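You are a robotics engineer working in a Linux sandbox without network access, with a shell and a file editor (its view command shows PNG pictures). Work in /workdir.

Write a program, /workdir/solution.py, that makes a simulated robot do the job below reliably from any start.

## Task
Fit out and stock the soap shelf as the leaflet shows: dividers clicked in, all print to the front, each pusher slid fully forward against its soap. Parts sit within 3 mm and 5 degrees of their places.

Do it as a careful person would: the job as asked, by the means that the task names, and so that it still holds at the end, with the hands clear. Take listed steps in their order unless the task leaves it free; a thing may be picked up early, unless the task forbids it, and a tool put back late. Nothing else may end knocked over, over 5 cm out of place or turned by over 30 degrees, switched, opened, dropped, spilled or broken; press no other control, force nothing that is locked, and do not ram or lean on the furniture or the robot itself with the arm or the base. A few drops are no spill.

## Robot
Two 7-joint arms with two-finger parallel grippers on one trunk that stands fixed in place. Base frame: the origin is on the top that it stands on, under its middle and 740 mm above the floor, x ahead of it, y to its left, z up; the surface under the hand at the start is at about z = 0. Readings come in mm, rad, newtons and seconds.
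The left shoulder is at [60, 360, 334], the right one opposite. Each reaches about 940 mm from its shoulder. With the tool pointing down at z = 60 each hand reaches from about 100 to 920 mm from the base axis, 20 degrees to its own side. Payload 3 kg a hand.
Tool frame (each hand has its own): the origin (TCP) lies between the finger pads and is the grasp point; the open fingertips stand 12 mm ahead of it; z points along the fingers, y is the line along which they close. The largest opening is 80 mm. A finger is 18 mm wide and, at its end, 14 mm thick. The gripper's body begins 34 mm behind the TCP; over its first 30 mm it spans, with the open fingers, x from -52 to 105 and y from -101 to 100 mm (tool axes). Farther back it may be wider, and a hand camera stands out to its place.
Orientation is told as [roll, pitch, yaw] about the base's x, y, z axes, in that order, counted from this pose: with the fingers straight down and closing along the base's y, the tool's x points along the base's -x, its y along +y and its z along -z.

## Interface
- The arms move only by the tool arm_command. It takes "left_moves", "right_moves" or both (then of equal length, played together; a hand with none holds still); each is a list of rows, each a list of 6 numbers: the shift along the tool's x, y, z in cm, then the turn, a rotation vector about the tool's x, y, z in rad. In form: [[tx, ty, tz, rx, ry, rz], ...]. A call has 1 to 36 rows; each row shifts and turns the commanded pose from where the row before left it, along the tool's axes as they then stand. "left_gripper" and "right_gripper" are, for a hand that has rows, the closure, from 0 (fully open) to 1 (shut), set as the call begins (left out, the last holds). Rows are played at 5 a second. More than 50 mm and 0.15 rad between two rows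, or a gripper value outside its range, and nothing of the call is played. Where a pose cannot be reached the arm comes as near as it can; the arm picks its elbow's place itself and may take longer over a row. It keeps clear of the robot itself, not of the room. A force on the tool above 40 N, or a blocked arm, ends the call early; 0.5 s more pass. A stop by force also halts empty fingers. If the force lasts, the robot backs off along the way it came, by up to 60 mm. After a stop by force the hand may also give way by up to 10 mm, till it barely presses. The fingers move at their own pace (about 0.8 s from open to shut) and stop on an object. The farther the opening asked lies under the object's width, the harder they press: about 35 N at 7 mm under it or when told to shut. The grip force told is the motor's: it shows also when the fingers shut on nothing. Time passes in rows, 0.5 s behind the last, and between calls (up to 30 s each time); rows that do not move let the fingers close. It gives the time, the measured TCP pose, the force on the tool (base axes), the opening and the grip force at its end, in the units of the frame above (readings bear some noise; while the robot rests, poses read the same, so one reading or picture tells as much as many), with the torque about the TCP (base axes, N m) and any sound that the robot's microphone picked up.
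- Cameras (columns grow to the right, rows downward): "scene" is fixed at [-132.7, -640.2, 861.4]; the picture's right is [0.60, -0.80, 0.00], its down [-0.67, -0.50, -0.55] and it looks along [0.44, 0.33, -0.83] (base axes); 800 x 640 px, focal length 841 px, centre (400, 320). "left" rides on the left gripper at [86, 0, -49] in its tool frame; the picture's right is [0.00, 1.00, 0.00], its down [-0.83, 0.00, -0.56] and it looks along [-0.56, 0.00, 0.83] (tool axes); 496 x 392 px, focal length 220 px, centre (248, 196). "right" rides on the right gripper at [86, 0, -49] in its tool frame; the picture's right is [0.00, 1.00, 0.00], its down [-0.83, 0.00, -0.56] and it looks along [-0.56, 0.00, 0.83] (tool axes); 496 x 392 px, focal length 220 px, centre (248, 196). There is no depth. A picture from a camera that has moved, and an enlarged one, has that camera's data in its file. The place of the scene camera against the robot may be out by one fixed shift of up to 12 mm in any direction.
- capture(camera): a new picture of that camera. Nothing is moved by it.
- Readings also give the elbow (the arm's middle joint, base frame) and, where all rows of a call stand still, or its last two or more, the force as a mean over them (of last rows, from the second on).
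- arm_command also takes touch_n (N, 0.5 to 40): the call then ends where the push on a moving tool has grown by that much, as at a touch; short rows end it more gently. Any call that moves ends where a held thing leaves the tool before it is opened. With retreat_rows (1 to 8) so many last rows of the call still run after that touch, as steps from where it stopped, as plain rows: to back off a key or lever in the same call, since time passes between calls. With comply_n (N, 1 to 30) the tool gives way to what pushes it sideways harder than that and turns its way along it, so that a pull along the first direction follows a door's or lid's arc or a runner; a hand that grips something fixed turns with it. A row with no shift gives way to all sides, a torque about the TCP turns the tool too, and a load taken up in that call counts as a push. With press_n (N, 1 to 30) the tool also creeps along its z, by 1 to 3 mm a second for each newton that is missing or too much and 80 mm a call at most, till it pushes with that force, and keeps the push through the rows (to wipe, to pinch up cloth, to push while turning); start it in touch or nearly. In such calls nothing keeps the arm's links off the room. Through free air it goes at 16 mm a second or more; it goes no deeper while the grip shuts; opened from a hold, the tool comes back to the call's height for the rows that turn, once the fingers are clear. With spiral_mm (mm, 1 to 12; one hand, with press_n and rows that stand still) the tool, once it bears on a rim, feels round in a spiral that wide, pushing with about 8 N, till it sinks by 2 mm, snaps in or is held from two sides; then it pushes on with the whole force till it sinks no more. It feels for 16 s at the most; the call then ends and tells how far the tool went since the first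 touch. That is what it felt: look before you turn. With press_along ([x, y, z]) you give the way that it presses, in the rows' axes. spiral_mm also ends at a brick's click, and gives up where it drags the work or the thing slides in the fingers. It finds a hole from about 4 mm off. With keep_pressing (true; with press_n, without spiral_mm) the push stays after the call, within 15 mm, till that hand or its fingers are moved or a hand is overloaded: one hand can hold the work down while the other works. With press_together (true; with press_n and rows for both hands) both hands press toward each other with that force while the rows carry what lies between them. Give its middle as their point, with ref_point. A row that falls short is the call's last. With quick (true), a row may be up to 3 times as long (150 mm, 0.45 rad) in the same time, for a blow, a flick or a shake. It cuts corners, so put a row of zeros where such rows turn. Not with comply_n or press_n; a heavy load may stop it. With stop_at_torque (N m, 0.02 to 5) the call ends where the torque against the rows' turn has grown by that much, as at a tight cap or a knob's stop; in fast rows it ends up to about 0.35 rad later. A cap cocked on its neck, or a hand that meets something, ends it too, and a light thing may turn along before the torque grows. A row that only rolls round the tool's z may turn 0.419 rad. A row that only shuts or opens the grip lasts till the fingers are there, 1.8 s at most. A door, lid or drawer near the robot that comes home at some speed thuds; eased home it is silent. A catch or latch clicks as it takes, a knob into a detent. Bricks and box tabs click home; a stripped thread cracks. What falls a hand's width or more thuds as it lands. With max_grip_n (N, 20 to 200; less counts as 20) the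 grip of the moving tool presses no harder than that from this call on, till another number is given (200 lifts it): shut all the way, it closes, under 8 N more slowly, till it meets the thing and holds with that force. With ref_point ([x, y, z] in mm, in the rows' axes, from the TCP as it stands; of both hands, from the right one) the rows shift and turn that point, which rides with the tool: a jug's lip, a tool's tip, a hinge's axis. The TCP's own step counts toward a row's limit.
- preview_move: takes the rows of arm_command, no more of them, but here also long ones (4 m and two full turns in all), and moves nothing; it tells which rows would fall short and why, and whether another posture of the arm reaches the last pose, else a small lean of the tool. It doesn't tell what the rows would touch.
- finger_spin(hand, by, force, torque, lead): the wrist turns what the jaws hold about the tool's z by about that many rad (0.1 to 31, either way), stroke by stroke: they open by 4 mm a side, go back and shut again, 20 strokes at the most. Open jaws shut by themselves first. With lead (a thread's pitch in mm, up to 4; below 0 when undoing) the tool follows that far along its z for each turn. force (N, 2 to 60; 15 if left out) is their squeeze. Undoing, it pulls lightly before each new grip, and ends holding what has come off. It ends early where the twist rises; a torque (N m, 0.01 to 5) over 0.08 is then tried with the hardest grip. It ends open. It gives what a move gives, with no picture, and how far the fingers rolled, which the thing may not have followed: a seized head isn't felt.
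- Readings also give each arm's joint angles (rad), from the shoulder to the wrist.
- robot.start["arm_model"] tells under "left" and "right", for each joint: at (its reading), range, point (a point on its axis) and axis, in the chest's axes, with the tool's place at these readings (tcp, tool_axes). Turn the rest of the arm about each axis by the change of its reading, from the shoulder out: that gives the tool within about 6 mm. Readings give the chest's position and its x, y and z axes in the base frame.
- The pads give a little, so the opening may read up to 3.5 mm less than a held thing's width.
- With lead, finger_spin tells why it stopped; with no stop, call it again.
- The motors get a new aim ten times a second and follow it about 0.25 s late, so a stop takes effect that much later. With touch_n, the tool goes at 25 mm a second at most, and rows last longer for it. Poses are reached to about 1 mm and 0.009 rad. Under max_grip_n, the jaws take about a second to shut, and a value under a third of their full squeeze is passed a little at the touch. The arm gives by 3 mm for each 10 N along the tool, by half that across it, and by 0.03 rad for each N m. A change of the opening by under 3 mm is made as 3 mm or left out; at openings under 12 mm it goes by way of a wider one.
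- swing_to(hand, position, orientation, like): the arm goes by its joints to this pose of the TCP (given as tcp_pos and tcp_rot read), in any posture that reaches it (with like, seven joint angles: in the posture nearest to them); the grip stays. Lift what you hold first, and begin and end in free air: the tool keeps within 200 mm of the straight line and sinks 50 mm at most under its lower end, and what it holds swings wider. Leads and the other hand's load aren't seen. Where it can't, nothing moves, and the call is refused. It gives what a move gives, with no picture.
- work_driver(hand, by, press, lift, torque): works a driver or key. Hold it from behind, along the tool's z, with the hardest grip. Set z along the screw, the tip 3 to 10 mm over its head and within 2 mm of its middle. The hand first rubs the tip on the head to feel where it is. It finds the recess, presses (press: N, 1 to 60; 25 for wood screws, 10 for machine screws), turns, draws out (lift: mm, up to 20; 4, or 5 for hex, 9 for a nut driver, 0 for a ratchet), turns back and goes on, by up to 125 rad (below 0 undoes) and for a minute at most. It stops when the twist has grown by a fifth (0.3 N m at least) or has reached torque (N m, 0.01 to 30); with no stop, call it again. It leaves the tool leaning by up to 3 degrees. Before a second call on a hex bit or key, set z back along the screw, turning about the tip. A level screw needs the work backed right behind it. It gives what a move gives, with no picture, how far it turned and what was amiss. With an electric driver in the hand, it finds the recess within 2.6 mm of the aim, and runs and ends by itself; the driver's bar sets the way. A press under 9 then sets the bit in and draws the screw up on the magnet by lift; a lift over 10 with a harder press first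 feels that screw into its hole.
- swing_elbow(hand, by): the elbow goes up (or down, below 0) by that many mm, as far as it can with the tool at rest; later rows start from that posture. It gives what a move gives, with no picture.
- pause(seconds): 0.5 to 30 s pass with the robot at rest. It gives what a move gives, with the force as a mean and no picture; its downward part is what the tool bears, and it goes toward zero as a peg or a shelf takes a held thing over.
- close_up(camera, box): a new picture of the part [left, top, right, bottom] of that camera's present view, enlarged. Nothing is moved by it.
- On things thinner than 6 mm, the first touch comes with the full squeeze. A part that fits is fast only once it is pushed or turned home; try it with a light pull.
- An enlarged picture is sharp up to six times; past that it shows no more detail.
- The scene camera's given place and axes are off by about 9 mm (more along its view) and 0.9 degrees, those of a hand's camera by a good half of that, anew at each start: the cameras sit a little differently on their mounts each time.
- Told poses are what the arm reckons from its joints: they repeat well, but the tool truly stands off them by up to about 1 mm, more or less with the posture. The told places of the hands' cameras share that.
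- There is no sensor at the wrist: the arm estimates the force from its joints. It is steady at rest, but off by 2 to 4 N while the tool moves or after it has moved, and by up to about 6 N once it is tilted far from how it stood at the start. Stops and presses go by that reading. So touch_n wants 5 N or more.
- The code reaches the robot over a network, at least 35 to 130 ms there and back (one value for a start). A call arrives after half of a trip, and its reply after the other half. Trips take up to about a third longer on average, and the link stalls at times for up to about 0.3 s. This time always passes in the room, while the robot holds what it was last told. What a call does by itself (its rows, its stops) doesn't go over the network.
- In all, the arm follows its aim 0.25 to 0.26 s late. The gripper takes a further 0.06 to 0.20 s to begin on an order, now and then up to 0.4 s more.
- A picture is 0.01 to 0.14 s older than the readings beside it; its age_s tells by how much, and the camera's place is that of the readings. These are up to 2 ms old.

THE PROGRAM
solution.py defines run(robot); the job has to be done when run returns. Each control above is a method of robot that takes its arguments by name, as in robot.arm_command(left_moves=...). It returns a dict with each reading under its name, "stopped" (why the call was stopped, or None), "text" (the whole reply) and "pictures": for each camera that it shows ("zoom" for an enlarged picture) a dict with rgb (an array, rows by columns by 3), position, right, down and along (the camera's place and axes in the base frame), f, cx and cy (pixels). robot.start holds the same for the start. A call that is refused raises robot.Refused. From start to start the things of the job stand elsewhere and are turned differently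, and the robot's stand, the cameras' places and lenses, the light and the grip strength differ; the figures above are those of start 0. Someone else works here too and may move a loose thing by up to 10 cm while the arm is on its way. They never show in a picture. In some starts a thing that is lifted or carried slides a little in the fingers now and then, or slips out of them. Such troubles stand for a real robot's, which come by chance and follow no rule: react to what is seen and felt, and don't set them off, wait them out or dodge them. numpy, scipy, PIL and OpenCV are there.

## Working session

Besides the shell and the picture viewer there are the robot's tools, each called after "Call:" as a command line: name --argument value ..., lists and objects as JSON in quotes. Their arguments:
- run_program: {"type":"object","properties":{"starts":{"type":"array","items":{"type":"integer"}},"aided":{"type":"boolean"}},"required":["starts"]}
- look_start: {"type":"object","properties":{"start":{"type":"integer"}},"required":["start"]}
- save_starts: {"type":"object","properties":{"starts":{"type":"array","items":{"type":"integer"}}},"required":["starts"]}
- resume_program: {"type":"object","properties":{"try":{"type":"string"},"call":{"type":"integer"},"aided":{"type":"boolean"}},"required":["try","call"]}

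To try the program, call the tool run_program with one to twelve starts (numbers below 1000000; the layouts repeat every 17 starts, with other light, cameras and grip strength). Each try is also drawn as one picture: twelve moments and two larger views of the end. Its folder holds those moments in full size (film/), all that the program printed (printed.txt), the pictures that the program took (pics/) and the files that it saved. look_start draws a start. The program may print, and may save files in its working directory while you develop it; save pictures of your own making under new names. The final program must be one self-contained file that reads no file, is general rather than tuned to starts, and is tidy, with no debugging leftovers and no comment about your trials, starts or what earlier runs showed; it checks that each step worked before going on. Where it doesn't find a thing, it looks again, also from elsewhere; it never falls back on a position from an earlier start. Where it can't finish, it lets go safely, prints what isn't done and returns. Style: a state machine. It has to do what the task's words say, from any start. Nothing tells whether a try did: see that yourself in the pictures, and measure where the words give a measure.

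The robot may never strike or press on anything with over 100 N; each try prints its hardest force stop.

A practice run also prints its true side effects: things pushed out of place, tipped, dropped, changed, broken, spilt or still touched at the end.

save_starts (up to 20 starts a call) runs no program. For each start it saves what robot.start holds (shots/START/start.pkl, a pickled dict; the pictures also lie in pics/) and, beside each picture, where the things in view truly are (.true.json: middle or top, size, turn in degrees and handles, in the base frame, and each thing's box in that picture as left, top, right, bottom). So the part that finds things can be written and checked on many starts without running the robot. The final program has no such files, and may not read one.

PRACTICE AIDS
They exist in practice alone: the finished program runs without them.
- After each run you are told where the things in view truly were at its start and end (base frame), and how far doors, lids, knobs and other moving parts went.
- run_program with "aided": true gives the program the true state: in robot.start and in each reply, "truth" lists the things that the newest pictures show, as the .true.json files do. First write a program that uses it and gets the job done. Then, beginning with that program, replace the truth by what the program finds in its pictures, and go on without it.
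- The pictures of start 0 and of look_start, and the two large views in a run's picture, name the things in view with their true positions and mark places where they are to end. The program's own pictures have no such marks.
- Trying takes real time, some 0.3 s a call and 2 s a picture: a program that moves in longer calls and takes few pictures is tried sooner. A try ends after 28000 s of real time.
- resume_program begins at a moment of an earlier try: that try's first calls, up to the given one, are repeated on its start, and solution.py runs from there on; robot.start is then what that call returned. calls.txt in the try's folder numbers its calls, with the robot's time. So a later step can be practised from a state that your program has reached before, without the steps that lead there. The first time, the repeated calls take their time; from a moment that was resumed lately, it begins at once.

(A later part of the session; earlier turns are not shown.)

```bash
cd /workdir && wc -l src/*.py && cat src/70_job.py
```

```text
    18 src/00_head.py
   131 src/10_geometry.py
   118 src/20_chain.py
   234 src/30_shapes.py
   416 src/40_vision.py
   137 src/45_fallen.py
   302 src/50_arms.py
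   307 src/60_scene.py
   268 src/65_plans.py
   111 src/68_crew.py
   551 src/70_job.py
     5 src/90_run.py
  2598 total


# ----------------------------------------------------------------------------------- the job

WHOLE_TABLE = (0, 720, -720, 720, 3.0)
SEARCH = ((0, 0), (0, 1.6), (0, -1.6), (1.6, 0), (-1.6, 0), (0, 3.4), (0, -3.4), (3.4, 0), (-3.4, 0))
MOST_TROUBLES = 30
UPRIGHT = {SIGN: (-3.4, 3.4), TICKET: (-2.1, 2.1), STOP: (-1.4, np.inf)}   # a top from its slot, in mm


class Stuck(Exception):
    """The job cannot be finished."""


class Job(Crew):
    """The state machine. Each state is a method that returns the next state."""

    def __init__(self, robot):
        super().__init__(robot)
        self.refused, self.steps = robot.Refused, leaflet_steps()
        self.outlooks, self.views, self.calibrated = list(OUTLOOKS), [], []
        self.wanted, self.barred = [], collections.defaultdict(set)
        self.part = self.place = self.leg = self.busy = None
        self.leaning, self.leans = {}, collections.defaultdict(list)
        self.troubles = self.setbacks = self.inspections = 0

    def run(self, state):
        while state:
            DEV.state(self, state)  # dev
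            try:
                state = state()
            except (Trouble, self.refused) as why:
                DEV.log('TROUBLE', why)  # dev
                print(f'{why}; trying again')
                self.troubles, self.setbacks = self.troubles + 1, self.setbacks + 1
                state = (self.recover if self.troubles < MOST_TROUBLES else
                         self.give_up if self.troubles < MOST_TROUBLES + 3 else self.report)
            except Stuck as why:
                DEV.log('STUCK', why)  # dev
                print(why)
                self.troubles, state = MOST_TROUBLES, self.give_up

    # ---- finding the things

    def survey(self):
        """Look over the table, each time from new points."""
        if not self.outlooks:
            raise Stuck('not all the things of the job are to be seen')
        if not self.views:
            for arm in self.arms:
                arm.glide(raised(arm.pose, 400 - arm.pose[2, 3]))
        self.views += self.look_over(self.outlooks.pop(0))
        if not all(thing.stands() or self.scene.find(thing, self.views, Ground(*WHOLE_TABLE))
                   for thing in (self.scene.shelf, self.scene.leaflet)):
            return self.survey
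        self.unseen = [unseen(0, 740, -700, 700, 165)]
        return self.calibrate

    def calibrate(self):
        """Learn how each camera sits on its hand, from views of the shelf all round."""
        shelf = self.scene.shelf
        middle = apply(shelf.pose, (-15, 0, RAIL_Z))
        for arm in (arm for arm in self.arms if arm not in self.calibrated):
            views = []
            for yaw, lean, distance in ((0, 0, 250), (1.5, 0, 250), (2.8, 0, 250), (0, 25, 380),
                                        (-1.5, 0, 250), (-2.8, 0, 250)):
                if self.visit(arm, [viewpoint(middle, distance + more, yaw * less, lean)
                                    for less in (1, 0.85) for more in (0, 50)]):
                    views.append(arm.look(shelf.corners(18)))
            self.park(arm)
            if not self.scene.calibrate(arm.camera, views):
                shelf.seat, self.views = None, []
                return self.survey
            self.calibrated.append(arm)
        return self.take_stock

    def take_stock(self):
        scene, ground = self.scene, Ground(*WHOLE_TABLE)
        scene.find(scene.leaflet, self.views, ground)
        if not all([thing.stands() or scene.find(thing, self.views, ground)
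                    for thing in (scene.stand, scene.rack, scene.holder, *scene.boxes)]):
            return self.survey
        scene.name_tickets(self.views)
        DEV.scene(self)  # dev
        self.unseen, self.outlooks, self.views = [], None, []
        return self.next_step

    def search(self):
        """Find a part that has fallen or been moved, and see what else has changed there."""
        scene, part = self.scene, self.scene.lost()[0]
        was_at = apply(part.last_seen[0], part.shape.middle)
        for point, reach in self.likely_spots(part):
            x, y = point[:2]
            self.unseen = [unseen(x - 150, x + 150, y - 150, y + 150, 150)]
            views = self.look_round(point * (1, 1, 0), 330)
            if scene.hunt(part, views, point, reach):
                middle, corners = part.middle(), part.corners(25)
                scene.review(views, point, reach, part)
                scene.lose(part, part.last_seen[-1])
                if scene.hunt(part, self.look_round(middle, 270, corners), middle, 40):
                    self.unseen = []
                    if np.linalg.norm(part.middle() - was_at) > 8:
                        self.barred[part].clear()
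                    self.note_if_placed(part)
                    return self.next_step
        raise Stuck(f'the {part.name} is not to be found')

    def likely_spots(self, part):
        yield apply(part.last_seen[0], part.shape.middle), 230
        for outlooks in OUTLOOKS[:2]:
            hunt = Hunt(self.look_over(outlooks), part, self.scene.things())
            for seed in hunt.seeds(np.array([200.0, 0, 0]), 700, 3):
                yield seed, 120

    def note_if_placed(self, part):
        """A part that has come to stand in an empty place of its own may stay there."""
        for place in itertools.chain(*self.steps):
            distance, angle = apart(self.scene.shelf.pose @ place.seat, part.pose)
            if (place.takes(part) and not place.filled() and part.shape is not DIVIDER
                    and len(part.flips) == 1 and distance < 4 and angle < 0.07 + MOST_LEAN.get(part.shape, 0)):
                place.fill(part, self.scene.shelf)

    # ---- choosing what to do

    def next_step(self):
        if self.scene.lost():
            return self.search
        for step in self.steps:
            self.wanted = [place for place in step if not place.filled()]
            if self.wanted:
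                return self.push if self.wanted[0].shape is PUSHER else self.choose
        return self.inspect

    def planner(self, part, place):
        return Planner(self.arms, self.busy, self.obstacles(part), part,
                       self.scene.shelf.pose @ place.seat, place.rim, self.barred[part])

    def choose(self):
        """Settle on a part, its place, the arm and the grip. What has fallen comes first."""
        free = [part for part in self.scene.parts if part.host is not self.scene.shelf]
        firsts = {place.flavour: place for place in reversed(self.wanted)}.values()
        fallen = [part for part in free if part.last_seen]
        for parts, places in ((fallen, self.wanted), (free, firsts), (free, self.wanted)):
            planners = [(self.planner(part, place), place)
                        for place, part in itertools.product(places, parts) if place.takes(part)]
            best = np.inf, None, None, None
            for way, good_enough in ((Planner.direct, 0), (Planner.relayed, HAND_OVER_COST + 5)):
                for planner, place in planners:
                    if best[0] > good_enough + 3.5:
                        best = min(best, (*way(planner), planner.part, place), key=lambda plan: plan[0])
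            if best[1]:
                _, (self.leg, *_), self.part, self.place = best
                DEV.log('  plan', self.part.name, self.part.pose[:2, 3].round(), self.place.name, 'cost %.1f' % best[0], [(l.arm.side, l.grip.label, l.short, round(l.lift)) for l in best[1]])  # dev
                return self.approach
        if any(self.barred.values()):
            self.barred.clear()
            raise Trouble(f'no grip has served for the {self.wanted[0].name}')
        raise Stuck(f'no grip serves for the {self.wanted[0].name}')

    # ---- taking a part

    def approach(self):
        """Go above the part and see whether it is still where it was."""
        scene, part, (_, arm, grip, opening, _, lift) = self.scene, self.part, self.leg
        self.busy, planned = arm, part.pose
        self.park(arm.other, planned)
        arm.jaws(opening)
        if not self.go(arm, path_from(planned @ grip.tool, lift)):
            self.barred[part].add(('take', arm, grip.kind))
            return self.choose
        if part.host:
            views = [arm.look(part.host.corners(10))]
            seen = scene.sight(part.host, views, (10, 10, 1, 0, 0, 0.06)) is not None
        else:
            seen = scene.sight_part(part, [arm.look(part.corners(16))], 10, 0.2)
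        if not seen:
            raise Trouble(f'the {part.name} is not where it was')
        distance, angle = apart(planned, part.pose)
        return self.choose if distance > 12 or angle > 0.2 else self.grasp

    def grasp(self):
        scene, part, (_, arm, grip, opening, _, lift) = self.scene, self.part, self.leg
        self.barred[part].add(('take', arm, grip.kind))
        arm.move(above(part.pose @ grip.tool, grip.overlap + 14))
        pose = scene.pose_of(part, [arm.look(part.corners(1))], 3, 0.04)
        if pose is None:
            raise Trouble(f'the {part.name} is not where it was')
        take = pose @ grip.tool
        arm.move(above(take, grip.overlap + 5))
        stopped = arm.glide(above(take, -3 * grip.pinch), 2 if grip.pinch else 5, touch_n=7)
        if stopped and (not grip.pinch or arm.pose[2, 3] > take[2, 3] + 3):
            raise Trouble(f'the fingers met something beside the {part.name}')
        if not self.close_on(arm, grip, pose):
            arm.jaws(opening)
            scene.lose(part)
            raise Trouble(f'the fingers did not close on the {part.name}')
        self.barred[part].clear()
        part.last_seen, start = [pose], arm.pose
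        arm.move(above(start, 30), 8)
        arm.move(above(start, lift), 20)
        return self.hold

    def close_on(self, arm, grip, pose):
        """Shut the fingers on the part, and tell whether they have it."""
        arm.jaws(0, grip.force)
        DEV.log('   closed', arm.width, arm.force, step_of(inverse(grip.tool) @ inverse(pose) @ arm.pose))  # dev
        if abs(arm.width - grip.width) > 2.5:
            return False
        self.part.seat, self.part.host = grip.squared(inverse(arm.pose) @ pose), arm
        arm.load, arm.grip, self.busy = self.part, grip, arm
        return True

    # ---- with the part in a hand

    def hold(self):
        """See how the part sits in the hand, and find the way on from there."""
        arm, part = self.busy, self.part
        self.scene.sight_load(part, [arm.look(part.corners(8))], first=True)
        if len(part.flips) > 1:
            return self.show
        distance, angle = apart(arm.grip.tool, inverse(part.seat))
        grip = arm.grip if distance < 3 and angle < 0.06 else arm.grip.at(part.seat)
        planner = self.planner(part, self.place)
        self.leg = planner.leg('give', arm, grip)
        if self.leg:
            return self.carry
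        for passes in PASSES:
            legs = planner.onward(arm, grip, passes)[1]
            if legs:
                self.leg = legs[0]
                self.barred[part].add(('pass', grip.kind, self.leg.grip.kind))
                DEV.log('  onward', [(l.arm.side, l.grip.label, l.short, round(l.lift)) for l in legs])  # dev
                return self.hand_over
        self.set_down(arm)
        raise Trouble(f'the {part.name} cannot be put in as it is held')

    def show(self):
        """Let the other camera see on which side the print is."""
        arm, part = self.busy, self.part
        doubts = len(part.flips)
        face = PRINTS[part.shape][0]
        if self.meet(arm, [face @ viewpoint(np.zeros(3), 170, yaw, 0) for yaw in np.arange(8) * np.pi / 4]):
            views = [arm.other.look(part.corners(10))]
            self.scene.sight_load(part, views, first=True)
            self.park(arm.other, arm.pose)
        if len(part.flips) == doubts:
            part.flips = part.flips[:1]
        return self.hold

    def hand_over(self):
        """Pass the part to the other hand, which takes it as it has to be put in."""
        giver, part, (_, taker, grip, *_) = self.busy, self.part, self.leg
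        taker.jaws(grip.wide)
        if not self.meet(giver, [grip.tool]):
            return self.hold
        pose = part.pose
        for back, shift in ((60, 8), (grip.overlap + 8, 3)):
            pose = self.scene.pose_in_air(part, pose, [taker.look(part.corners(8))], shift)
            taker.move(behind(pose @ grip.tool, back), 15)
        if taker.glide(pose @ grip.tool, 5, touch_n=7):
            raise Trouble(f'the {taker.side} hand met something beside the {part.name}')
        giver.load = None
        if not self.close_on(taker, grip, pose):
            giver.load = part
            taker.jaws(grip.wide)
            raise Trouble(f'the {taker.side} hand did not close on the {part.name}')
        giver.jaws(giver.grip.loose)
        giver.glide(behind(giver.pose, 90), 15)
        self.park(giver, taker.pose)
        return self.hold

    def set_down(self, arm):
        """Lower the load onto a free spot of the table, and let go of it."""
        part, ground = arm.load, Ground(180, 560, -560, 560, 40.0)
        spots = ground.xy[ground.clear_of(blocks_of(self.obstacles()), part.shape.high.max() / 2 + 70, 5)]
        for x, y in sorted(spots, key=lambda spot: np.linalg.norm(spot - arm.pose[:2, 3]))[:12]:
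            tool = frame(x, y, 0, yaw_of(arm.pose @ FINGERS_DOWN)) @ FINGERS_DOWN
            tool = raised(tool, -min(part.shape.foot(tool @ part.seat), -12))
            self.park(arm.other, tool)
            if self.go(arm, path_from(tool, SAFE_Z)):
                arm.move(raised(tool, 15))
                break
        arm.glide(raised(arm.pose, -5 - part.shape.foot(part.pose)), 5, touch_n=7)
        self.scene.lose(part)
        arm.load = None
        arm.jaws(arm.grip.wide)

    # ---- putting it into the shelf

    def carry(self):
        arm, part = self.busy, self.part
        goal = self.scene.shelf.pose @ self.place.seat
        self.park(arm.other, goal)
        if self.go(arm, path_from(goal @ inverse(part.seat), self.leg.lift)):
            return self.insert
        self.barred[part].add(('give', arm, self.leg.grip.kind))
        return self.hold

    def shelf_seen(self, views, spread):
        """The shelf's pose as these pictures have it; after a setback, else as the look round had it."""
        pose = self.scene.sight(self.scene.shelf, views, spread)
        if pose is None and not self.setbacks:
            raise Trouble('the shelf is not where it was')
        return self.scene.shelf.pose if pose is None else pose

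    def insert(self):
        """Line the part up over its place and feel it in, trying a little to each side if need be."""
        arm, part, place, short = self.busy, self.part, self.place, self.leg.short
        depth = place.rim - place.seat[2, 3]
        goal = self.shelf_seen([arm.look(self.scene.shelf.corners(0))],
                               (8, 8, 2, 0.005, 0.005, 0.03)) @ place.seat
        views = [arm.look(part.corners(8))]
        if arm.grip.width < 10 and (self.setbacks or part.shape is not DIVIDER):
            views += self.look_across(arm)
        self.scene.sight_load(part, views, first=len(views) > 1)
        arm.move(goal @ frame(z=depth + 10) @ inverse(part.seat), 15)
        views = [arm.look(), arm.look(part.corners(8))]
        goal = self.shelf_seen(views, (2, 2, 2, 0.005, 0.005, 0.01)) @ place.seat
        self.scene.sight_load(part, views[1:])

        def height():
            return (inverse(goal) @ part.pose)[2, 3]

        def sink(by, pace, **options):
            return arm.glide(raised(arm.pose, -by), pace, **options)

        enough, arm.snapped = max(short + 1, depth - 5), False
        for dx, dy in SEARCH:
            for over in (5, 3, 1.5):
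                arm.glide(goal @ frame(dx, dy, depth + over) @ inverse(part.seat), 3, touch_n=10)
            sink(height() - (short or -6), 4 if part.shape is BOX else 2, touch_n=7)
            DEV.log('   touched', part.name, (dx, dy), (inverse(goal) @ part.pose)[:3, 3], depth)  # dev
            if height() > enough and part.shape is not BOX:
                sink(7, 1, touch_n=20 if part.shape is DIVIDER else 13, comply_n=1)
                DEV.log('   complied', (inverse(goal) @ part.pose)[:3, 3])  # dev
            if -4 < height() < enough:
                break
            arm.glide(raised(arm.pose, max(8, depth + 5 - height())), 4)
            self.scene.sight_load(part, [arm.look(part.corners(8))])
        else:
            if self.setbacks:
                self.barred[part].add(('give', arm, self.leg.grip.kind))
            raise Trouble(f'the {part.name} did not go in')
        if part.shape is DIVIDER:
            for force in (27, 36):
                if not arm.snapped:
                    sink(height() + force / 2, 1.5, touch_n=force)
            if not arm.snapped and height() > 1.5:
                raise Trouble('the divider did not click in')
        elif height() > short + 1:
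            sink(height() - (short or -3), 2, touch_n=10)
            if height() > short + 3.5:
                raise Trouble(f'the {part.name} did not go all the way in')
        DEV.log('   seated', (inverse(goal) @ part.pose)[:3, 3], DEV.text[:40])  # dev
        if part.shape is STOP:     # with its foot at the rear of the slot it cannot fall against the soap
            arm.glide(goal @ frame(1.2) @ inverse(goal) @ arm.pose)
        return self.release

    def release(self):
        arm, part, scene = self.busy, self.part, self.scene
        arm.load, part.last_seen = None, []
        self.place.fill(part, scene.shelf)
        arm.jaws(self.leg.opening)
        start = arm.pose
        arm.move(above(start, 30), 10)
        arm.glide(above(start, self.leg.lift - 10))
        if part.shape is not DIVIDER and scene.gone(part, [arm.look(part.corners(5))]):
            scene.lose(part)
            raise Trouble(f'the {part.name} does not stand in its place')
        self.setbacks = 0
        return self.next_step

    # ---- with the shut fingers

    def reach_in(self, ways, opening=0):
        """Bring a hand to the top of the easiest way: each is a cost, a path out and a tool pose.

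        Gives the arm and that pose, or nothing twice.
        """
        things, options = self.obstacles(), []
        for arm, (cost, path, tool) in itertools.product(self.arms, ways):
            space = Space(arm, things, arm.balls(opening), arm.other.rest_for(path[0]))
            cost += space.postures(path)[1].min(initial=np.inf) + crowding(things, path[0])
            if np.isfinite(cost):
                options.append((cost + 0.4 * (arm is not self.busy), arm, path, tool))
        for _, arm, path, tool in sorted(options, key=lambda option: option[0])[:6]:
            self.busy = arm
            self.park(arm.other, path[0])
            arm.jaws(opening)
            if self.go(arm, path):
                return arm, tool
        return None, None

    def push(self):
        """Slide a pusher forward with the shut fingers until its soap stands at the front."""
        scene, place = self.scene, self.wanted[0]
        pusher = next(pusher for pusher in scene.pushers if place.takes(pusher))
        ways = []
        for yaw in (0, np.pi):
            behind_it = frame(PUSHER.high[0] + 9, 0, 77 - RUNNER_Z, yaw) @ FINGERS_DOWN
            start, end = pusher.pose @ frame(5) @ behind_it, scene.shelf.pose @ place.seat @ behind_it
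            path = [between(end, start, share) for share in (0, 0.33, 0.66)] + path_from(start, 65)
            ways.append((0, path, behind_it))
        arm, behind_it = self.reach_in(ways)
        if not arm:
            raise Trouble(f'there is no way to the {pusher.name}')
        shelf = self.shelf_seen([arm.look()], (8, 8, 2, 0.005, 0.005, 0.03))
        start = shelf @ pusher.seat @ frame(5) @ behind_it
        arm.move(raised(start, 20))
        if arm.glide(start, 5, touch_n=7):
            raise Trouble(f'the fingers met something behind the {pusher.name}')
        end = shelf @ place.seat @ frame(-3) @ behind_it
        for _ in range(6):
            stopped = arm.glide(end, 4, touch_n=6)
            DEV.log('   pushed', (inverse(shelf @ place.seat @ behind_it) @ arm.pose)[:3, 3], arm.force)  # dev
            if not stopped or apart(arm.pose, end)[0] < 6:
                break
        reached = arm.pose
        arm.glide(shelf @ frame(4) @ inverse(shelf) @ arm.pose)
        arm.glide(raised(arm.pose, 70))
        for box in scene.contents(scene.shelf):
            if box.shape is BOX and box.flavour == place.flavour:
                box.seat[0, 3] = LANE_FRONT + (16 if box.seat[0, 3] < -30 else 48)
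        place.fill(pusher, scene.shelf)
        shelf = self.shelf_seen([arm.look()], (8, 8, 2, 0.005, 0.005, 0.03))
        left = (inverse(shelf @ place.seat) @ reached @ inverse(behind_it))[0, 3]
        DEV.log('   pusher left', left)  # dev
        if left > 2:
            pusher.seat = frame(left) @ place.seat
            raise Trouble(f'the {pusher.name} is not fully forward')
        return self.next_step

    # ---- the end, and troubles

    def inspect(self):
        """Look at the finished shelf from all sides."""
        middle, self.leaning = self.scene.shelf.middle(), {}
        self.scene.review(self.look_round(middle, 380, self.scene.shelf.corners(50)), middle, 150)
        if not self.scene.lost():
            return self.gauge
        self.inspections += 1
        return self.next_step if self.inspections < 5 else self.finish

    def gauge(self):
        """See from straight above how the plates stand in their loose slots."""
        scene, shelf = self.scene, self.scene.shelf
        self.leaning = {}
        for shapes, x, z in (((SIGN,), SIGN_X, 130), ((STOP, TICKET), TICKET_X, STRIP_Z)):
            plates = [part for part in scene.contents(shelf) if part.shape in shapes]
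            arm = self.hover(apply(shelf.pose, (x, 0, z)), yaw_of(shelf.pose))
            view = arm.look(np.concatenate([part.corners(15) for part in plates]))
            seen = scene.sight(shelf, [view], (4, 4, 2, 0.005, 0.005, 0.02))
            for part in plates:
                lean = scene.lean_of(part, shelf.pose if seen is None else seen, arm.look(part.corners(10)))
                if not UPRIGHT[part.shape][0] < lean < UPRIGHT[part.shape][1]:
                    self.leaning[part] = lean
        return self.straighten

    def hover(self, point, yaw):
        """Bring a camera straight over a point, and give its arm."""
        poses = [viewpoint(point, distance, yaw + quarter * np.pi / 2, 20 * (1 - quarter % 2))
                 for distance in (200, 260) for quarter in (1, -1, 0, 2)]
        for arm in sorted(self.arms, key=lambda arm: arm is not self.busy):
            self.park(arm.other, frame(*point))
            if self.visit(arm, poses):
                self.busy = arm
                return arm
        raise Trouble('there is no way to look down on the shelf')

    def straighten(self):
        """Set the plates that lean upright, the sign last. Each try learns from those before it."""
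        parts = [part for part in self.leaning if len(self.leans[part]) < 8]
        for part in [part for part in parts if part.shape is not SIGN] or parts:
            sides, side = self.leans[part], np.sign(self.leaning[part])
            sides.append(side)
            if part.shape is SIGN:
                self.rock(part, 1.2 - 0.7 * sum(sides[1:]))
            else:
                outcomes = [after for before, after in zip(sides, sides[1:]) if before == side]
                self.tip_back(part, side, 0.6 * side * sum(outcomes) - 1.2 * (part.shape is STOP))
        return self.gauge if parts else self.finish

    def rock(self, sign, rest):
        """Tip the sign forward between open fingers, which sets its foot against the slot's rear wall,
        and then back until its top is so far behind the slot's middle."""
        tools = [frame(0, 0, SIGN.height, yaw) @ FINGERS_DOWN for yaw in (np.pi / 2, -np.pi / 2)]
        arm, tool = self.reach_in([(0, path_from(sign.pose @ tool, 75), tool) for tool in tools], 34)
        if arm:
            arm.move(raised(sign.pose @ tool, 20))
            if not arm.glide(sign.pose @ tool, 4, touch_n=7):
                slack = (arm.width - 3) / 2
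                for top in (-9 - slack, slack - 3):
                    arm.glide(sign.pose @ frame(top) @ tool, 2, touch_n=7)
                arm.ease(sign.pose @ frame(slack + rest) @ tool)
                arm.glide(sign.pose @ tool, 3)
            arm.move(raised(arm.pose, 70), 10)

    def tip_back(self, part, side, past):
        """Push the top of a plate with the side of the shut fingers, to so far past its slot's middle."""
        shelf, ways, below_top, aside = self.scene.shelf.pose, [], 5 * (side < 0), frame(8 * side)
        for lean, roll, yaw in itertools.product((0.1, 0.2, 0.3, 0.4), (0, 0.25, -0.25), (0, np.pi)):
            end = (part.seat @ frame(-side * past, 0, part.shape.height - below_top, 0, -lean, roll)
                   @ frame(9 * side, 0, 7 + below_top, yaw) @ FINGERS_DOWN)
            path = [shelf @ end, *path_from(shelf @ aside @ end, 75)]
            if min(hand_room(self.obstacles(part), pose, 0, (0, 20, 45)) for pose in path[:2]) > 2:
                ways.append((3 * lean + 3 * abs(roll), path, end))
        arm, end = self.reach_in(ways)
        if arm:
            start, end = shelf @ aside @ end, shelf @ end
            arm.move(raised(start, 12))
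            if not arm.glide(start, 4, touch_n=7):
                arm.ease(end)
                DEV.log('   nudged', part.name, side, arm.pose[:3, 3], step_of(end)[3:])  # dev
                arm.glide(between(start, end, 0.3), 1)
            arm.move(raised(arm.pose, 70), 10)

    def get_clear(self):
        """Open the fingers from which a part has slipped, and back off."""
        for arm in (arm for arm in self.arms if arm.has_lost_load()):
            self.scene.lose(arm.load, *arm.load.last_seen)
            arm.load = None
            arm.jaws(arm.grip.loose)
        self.back_off()

    def recover(self):
        """Get clear, see how things stand where the trouble was, and go on from there."""
        self.get_clear()
        if self.outlooks is not None:
            return self.survey
        if not self.scene.lost():
            point = self.busy.pose[:3, 3] * (1, 1, 0)
            self.scene.review(self.look_round(point, 330), point, 230)
        return self.hold if self.busy.load else self.next_step

    def give_up(self):
        """Let go safely of what is held."""
        self.get_clear()
        for arm in (arm for arm in self.arms if arm.load):
            self.set_down(arm)
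            self.back_off()
        return self.finish

    def finish(self):
        for arm in self.arms:
            self.park(arm)
        return self.report

    def report(self):
        missing = [place.name for place in itertools.chain(*self.steps) if not place.filled()]
        missing += [f'{part.name} (it leans)' for part in self.leaning]
        print('Not done: ' + ', '.join(missing) if missing else 'The shelf is fitted out and stocked.')
```

```bash
cd /workdir && cat src/65_plans.py
```

```text
# ------------------------------------------------------------------- the leaflet and the grips

class Place:
    """Where the leaflet wants a part: its seat in the shelf, and the height at which it enters."""

    def __init__(self, name, shape, x, y, z, rim, flavour=None):
        self.name, self.shape, self.flavour = name, shape, flavour
        self.seat, self.rim, self.part = frame(x, y, z), rim, None

    def takes(self, part):
        return (part.shape, part.flavour) == (self.shape, self.flavour)

    def fill(self, part, shelf):
        self.part, part.seat, part.host = part, self.seat, shelf

    def filled(self):
        return self.part is not None and self.part.seat is self.seat


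def leaflet_steps():
    """The places in the leaflet's order. Within one list the order is free."""
    def boxes(x, which):
        return [Place(f'{which} {f} soap', BOX, x, y, RUNNER_Z, 64, f) for f, y in LANE_Y.items()]

    def tickets(*flavours):
        return [Place(f'{f} ticket', TICKET, TICKET_X, LANE_Y[f], SEAT_Z, STRIP_Z, f)
                for f in flavours]

    return [[Place('divider', DIVIDER, 0, y, SEAT_Z, RAIL_Z) for y in DIVIDER_Y],
            [Place('front stop', STOP, STOP_X, y, SEAT_Z, RAIL_Z) for y in LANE_Y.values()],
            boxes(LANE_FRONT + 20, 'first'), boxes(LANE_FRONT + 76, 'second'),
            [Place(f'{f} pusher', PUSHER, LANE_FRONT + 64, y, RUNNER_Z, None, f)
             for f, y in LANE_Y.items()],
            tickets('rose', 'ocean'), tickets('lemon'),
            [Place('sign', SIGN, SIGN_X, 0, SEAT_Z, RAIL_Z)]]


class Grip:
    """One way of holding a part: the tool's pose in the part's frame, and the openings it needs.

    Grips of one kind differ only by a shift. A pinch takes a plate that lies flat by its edges.
    """

    def __init__(self, tool, width, overlap, kind, cost, pinch, gentle):
        self.tool, self.width, self.overlap = tool, width, overlap
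        self.kind, self.cost, self.pinch, self.force = kind, cost, pinch, 20 if gentle else 200
        self.wide, self.loose = (width + 14, width + 9) if width < 10 else (width + 16, width + 7)

    def at(self, seat):
        """This grip as it has turned out, with the part at that seat in the hand."""
        grip = copy.copy(self)
        grip.tool, grip.kind = inverse(seat), ('as it is', *self.kind)
        return grip

    def squared(self, seat):
        """A part's seat in the hand after the fingers have squared it up between them."""
        return nudge(step_of(seat @ self.tool) * (1, 0, 1, 0, 1, 0)) @ inverse(self.tool)


def block_grips(shape, block, up, across):
    """Grips that come onto one face of a block and close along one of its axes."""
    limits = np.reshape(block, (3, 2))
    face = np.eye(4)
    face[:3, :3] = np.column_stack([np.cross(up, across), across, -up])
    length, width, depth = np.diff(limits)[:, 0] @ abs(face[:3, :3])
    face[:3, 3] = limits.mean(1) + up * depth / 2
    pinch, edgewise = depth < 10, shape is not BOX and width > 10
    if pinch:
        overlaps = {13: 0.5, 8: 0.7, 5: 1, 2.6: 2}
    else:
        overlaps = {TICKET: {13: 0, 9: 1, 5: 2, 4: 2.5}, BOX: {24: 0, 17: 1}}.get(shape, {21: 0, 15: 0.8, 10: 1.8})
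    leans = (5, 10, 17, 26) if shape is TICKET and not pinch else (12, 24, 36)
    if length < 10:
        asides = (6,) * (shape is TICKET)
    else:
        asides = (25, 50) if length > 100 else (length / 2 - 7 if pinch else length / 4,)
    leans, asides = ((0, *values, *np.negative(values)) for values in (leans, asides))
    for overlap, lean, aside in itertools.product(overlaps, leans, asides):
        tip = overlap - pinch * 9 * abs(np.sin(np.radians(lean)))
        if tip > 0.5:
            tool = behind(face @ frame(aside, 0, tip, pitch=np.radians(lean)), 12)
            cost = (overlaps[overlap] + abs(lean) / (5 if overlap < 3 else 18)
                    + abs(aside) / min(15, 2 * length) + 2 * (width > 55) + 1.5 * (edgewise != (shape is TICKET)))
            grip = Grip(tool, round(width), overlap, (*up, *across, lean), cost, pinch, edgewise)
            grip.label = '%s/%s o%g l%d a%d' % (*('zyx.XYZ'[int(v @ (1, 2, 3)) + 3] for v in (up, across)), overlap, lean, aside)  # dev
            yield grip


@functools.cache
def grips(shape):
    """All the ways in which a part may be held, the best liked first."""
    blocks = [(-72, 72, -1.5, 1.5, 2, 52)] if shape is DIVIDER else shape.blocks
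    axes = [*np.eye(3), *-np.eye(3)]
    every = [grip for block, up, across in itertools.product(blocks, axes, axes)
             if up @ across == 0 and np.subtract(block[1::2], block[0::2]) @ abs(across) < 60
             for grip in block_grips(shape, block, up, across)]
    if len(shape.blocks) > 1 or shape is BOX:
        every = [g for g in every if gap(shape, [np.eye(4)], [(hand_shape(g.width + 5), g.tool)]) > 2]
    return sorted(every, key=lambda grip: grip.cost)


@functools.cache
def hands_agree(giving, taking):
    """Whether one hand can take a part from the other, and that one then draw back."""
    if giving.tool[:3, 2] @ taking.tool[:3, 2] > 0.55:
        return False
    giver, taker = hand_shape(giving.loose), hand_shape(taking.wide)
    return (gap(taker, [behind(taking.tool, back) for back in (0, 15, 35)], [(giver, giving.tool)]) > 4
            and gap(giver, [behind(giving.tool, back) for back in (15, 35)], [(taker, taking.tool)]) > 4)


def hand_room(things, tool, opening, heights):
    """The least gap between the hand, at some heights over a tool pose, and the table and things."""
    hand, poses = hand_shape(opening), [above(tool, height) for height in heights]
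    near = [(t.shape, t.pose) for t in things
            if Solids(t.shape.placed(t.pose)).distance(tool[:3, 3] + 50 * Z) < 170]
    return min(hand.foot(poses[0]), gap(hand, poses, near) if near else np.inf)


def crowding(things, tool):
    """A cost for a hand so near the base of an arm that the robot may not let it go there."""
    bases = [(t.shape, t.pose) for t in things if t.shape is ARM_BASE]
    return 8 * ramp(gap(hand_shape(0), [tool], bases), 42, 20)


Leg = collections.namedtuple('Leg', 'cost arm grip opening short lift')
HAND_OVER_COST, PASSES = 6.0, (1, 2, 3)


class Planner:
    """The ways of bringing a part to its place: in one hand, or passed from hand to hand.

    A leg is one hand's work at one end, 'take' or 'give'. Where the fingers have no room beside a
    seated ticket, they give it so many mm short of its seat.
    """

    def __init__(self, arms, busy, things, part, goal, rim, barred):
        self.arms, self.busy, self.things, self.part, self.barred = arms, busy, things, part, barred
        self.poses = {'take': part.pose, 'give': goal}
        lies_on = part.host.shape.height if part.stands() and part.host else part.shape.foot(part.pose)
        self.rims = {'take': lies_on, 'give': rim}
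        self.fits, self.efforts, self.best_legs = {}, {}, {}

    def fit(self, end, grip):
        """Cost, opening and shortfall with which the hand has room at one end; None if it has none."""
        tool = self.poses[end] @ grip.tool
        if tool[2, 2] > -0.62:
            return None
        if end == 'take':
            for penalty, opening in ((0, grip.wide), (1.5, grip.loose)):
                room = hand_room(self.things, tool, opening, (2.5 * grip.pinch, 12, 25, 50, 75))
                if room > 1.8:
                    return penalty + 3 * ramp(room, 8, 2), opening, 0
        elif hand_room(self.things, tool, grip.loose, (7 * (self.part.shape is TICKET), 30, 60)) > 0.8:
            short = next(s for s in range(8) if hand_room(self.things, tool, grip.loose, (s,)) > 0.8)
            return short / 3, grip.loose, short
        return None

    def leg(self, end, arm, grip):
        if (end, arm, grip.kind) in self.barred:
            return None
        if (end, grip) not in self.fits:
            self.fits[end, grip] = self.fit(end, grip)
        if self.fits[end, grip] is None:
            return None
        cost, opening, short = self.fits[end, grip]
        key, pose, shape = (end, arm, grip.kind, grip.overlap), self.poses[end], self.part.shape
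        if key not in self.efforts:
            space = Space(arm, self.things, arm.balls(grip.wide, shape, inverse(grip.tool)),
                          arm.other.rest_for(pose))
            self.efforts[key] = space.lift(pose @ grip.tool, shape.foot(pose), self.rims[end])
        effort, lift = self.efforts[key]
        if lift is None:
            return None
        return Leg(cost + effort + crowding(self.things, pose @ grip.tool), arm, grip, opening, short, lift)

    def direct(self):
        """The cost and the legs of the best way in one hand."""
        best = np.inf, []
        for grip, arm in itertools.product(grips(self.part.shape), self.arms):
            cost, legs = grip.cost + 0.4 * (arm is not self.busy), []
            for end in ('take', 'give'):
                tilted = (self.poses['give'] @ grip.tool)[2, 2] > -0.62
                leg = None if tilted or cost + 1 > best[0] else self.leg(end, arm, grip)
                cost, legs = cost + (leg.cost if leg else np.inf), legs + [leg]
            if cost < best[0]:
                best = cost, legs
        return best

    def legs(self, end, arm):
        """The best legs of an arm at one end."""
        if (end, arm) not in self.best_legs:
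            found = self.best_legs[end, arm] = []
            for grip in grips(self.part.shape):
                if len(found) >= 30 and grip.cost > found[0][0] + 1:
                    break
                leg = self.leg(end, arm, grip)
                if leg:
                    bisect.insort(found, (grip.cost + leg.cost, leg), key=lambda entry: entry[0])
        return self.best_legs[end, arm][:40]

    def onward(self, arm, grip, passes):
        """The cost and the legs of the best way from a hold to the place with so many hand-overs."""
        def agrees(taking):
            return ('pass', grip.kind, taking.kind) not in self.barred and hands_agree(grip, taking)

        if not self.legs('give', arm.other if passes % 2 else arm):
            return np.inf, []
        if passes == 1:
            return next(((HAND_OVER_COST + cost, [leg]) for cost, leg in self.legs('give', arm.other)
                         if agrees(leg.grip)), (np.inf, []))
        for firm in (g for g in grips(self.part.shape) if g.kind[-1] == 0 and g.overlap > 7 and agrees(g)):
            cost, legs = self.onward(arm.other, firm, passes - 1)
            if legs:
                return HAND_OVER_COST + firm.cost + cost, [Leg(0, arm.other, firm, firm.wide, 0, 0), *legs]
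        return np.inf, []

    def relayed(self):
        """The cost and the legs of the best way with hand-overs."""
        takes = sorted((entry for arm in self.arms for entry in self.legs('take', arm)),
                       key=lambda entry: entry[0])
        best = np.inf, []
        for passes, (cost, leg) in itertools.product(PASSES, takes):
            if cost + HAND_OVER_COST * passes + 1 < best[0]:
                more, legs = self.onward(leg.arm, leg.grip, passes)
                if cost + more < best[0]:
                    best = cost + more, [leg] + legs
        return best


def viewpoint(target, distance, yaw, lean):
    """The tool pose from which the camera has a point in the clear part of its view."""
    pose = frame(yaw=yaw, pitch=np.radians(lean)) @ FINGERS_DOWN
    pose[:3, 3] = target - pose[:3, :3] @ ((86, 0, -49) + distance * np.array([-0.34, 0, 0.94]))
    return pose


def meetings(giver, tools, things):
    """Poses of a held part at which the other hand can come to one of these tool poses on it.

    Each is given as the giver's posture and pose and that tool pose, the most comfortable first.
    """
    random, taker, own = np.random.default_rng(0), giver.other, inverse(giver.load.seat)
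    solids, found = Solids(blocks_of(things)), []
    things = things + [unseen(0, 740, -700, 700, 80)]
    for _ in range(400):
        tool = tools[random.integers(len(tools))]
        half = np.arccos(np.clip(own[:3, 2] @ tool[:3, 2], -1, 1)) / 2
        facing = turn(X, np.array([-half, half]) * giver.outward) @ -Z
        rot = Rotation.align_vectors(facing, [own[:3, 2], tool[:3, 2]] + random.normal(0, 0.05, (2, 3)))[0]
        pose = frame(*random.uniform((280, -200, 200), (480, 200, 350)),
                     *random.uniform(-1, 1, 3) * (0.9, 0.6, 0.7))
        pose = pose @ nudge(np.r_[0, 0, 0, rot.as_rotvec()]) @ frame(*-giver.load.shape.middle)
        giver_space = Space(giver, things, giver.balls(), taker.rest_for(pose))
        postures, costs = giver_space.postures(path_from(pose @ own, 90, behind)[::-1])
        if len(costs):
            q = postures[costs.argmin()]
            taker_space = Space(taker, things, taker.balls(), q)
            more = taker_space.postures(path_from(pose @ tool, 110, behind))[1].min(initial=np.inf)
            over_things = ramp(solids.distance(pose[:3, 3] * (1, 1, 0)), 120, 0)
            if np.isfinite(more):
                found.append((costs.min() + more + 2 * over_things + pose[2, 3] / 150, q, pose @ own, tool))
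        if len(found) == 12:
            break
    DEV.log('   meetings', _, [round(float(f[0]), 1) for f in found])  # dev
    return [entry[1:] for entry in sorted(found, key=lambda entry: entry[0])]
```

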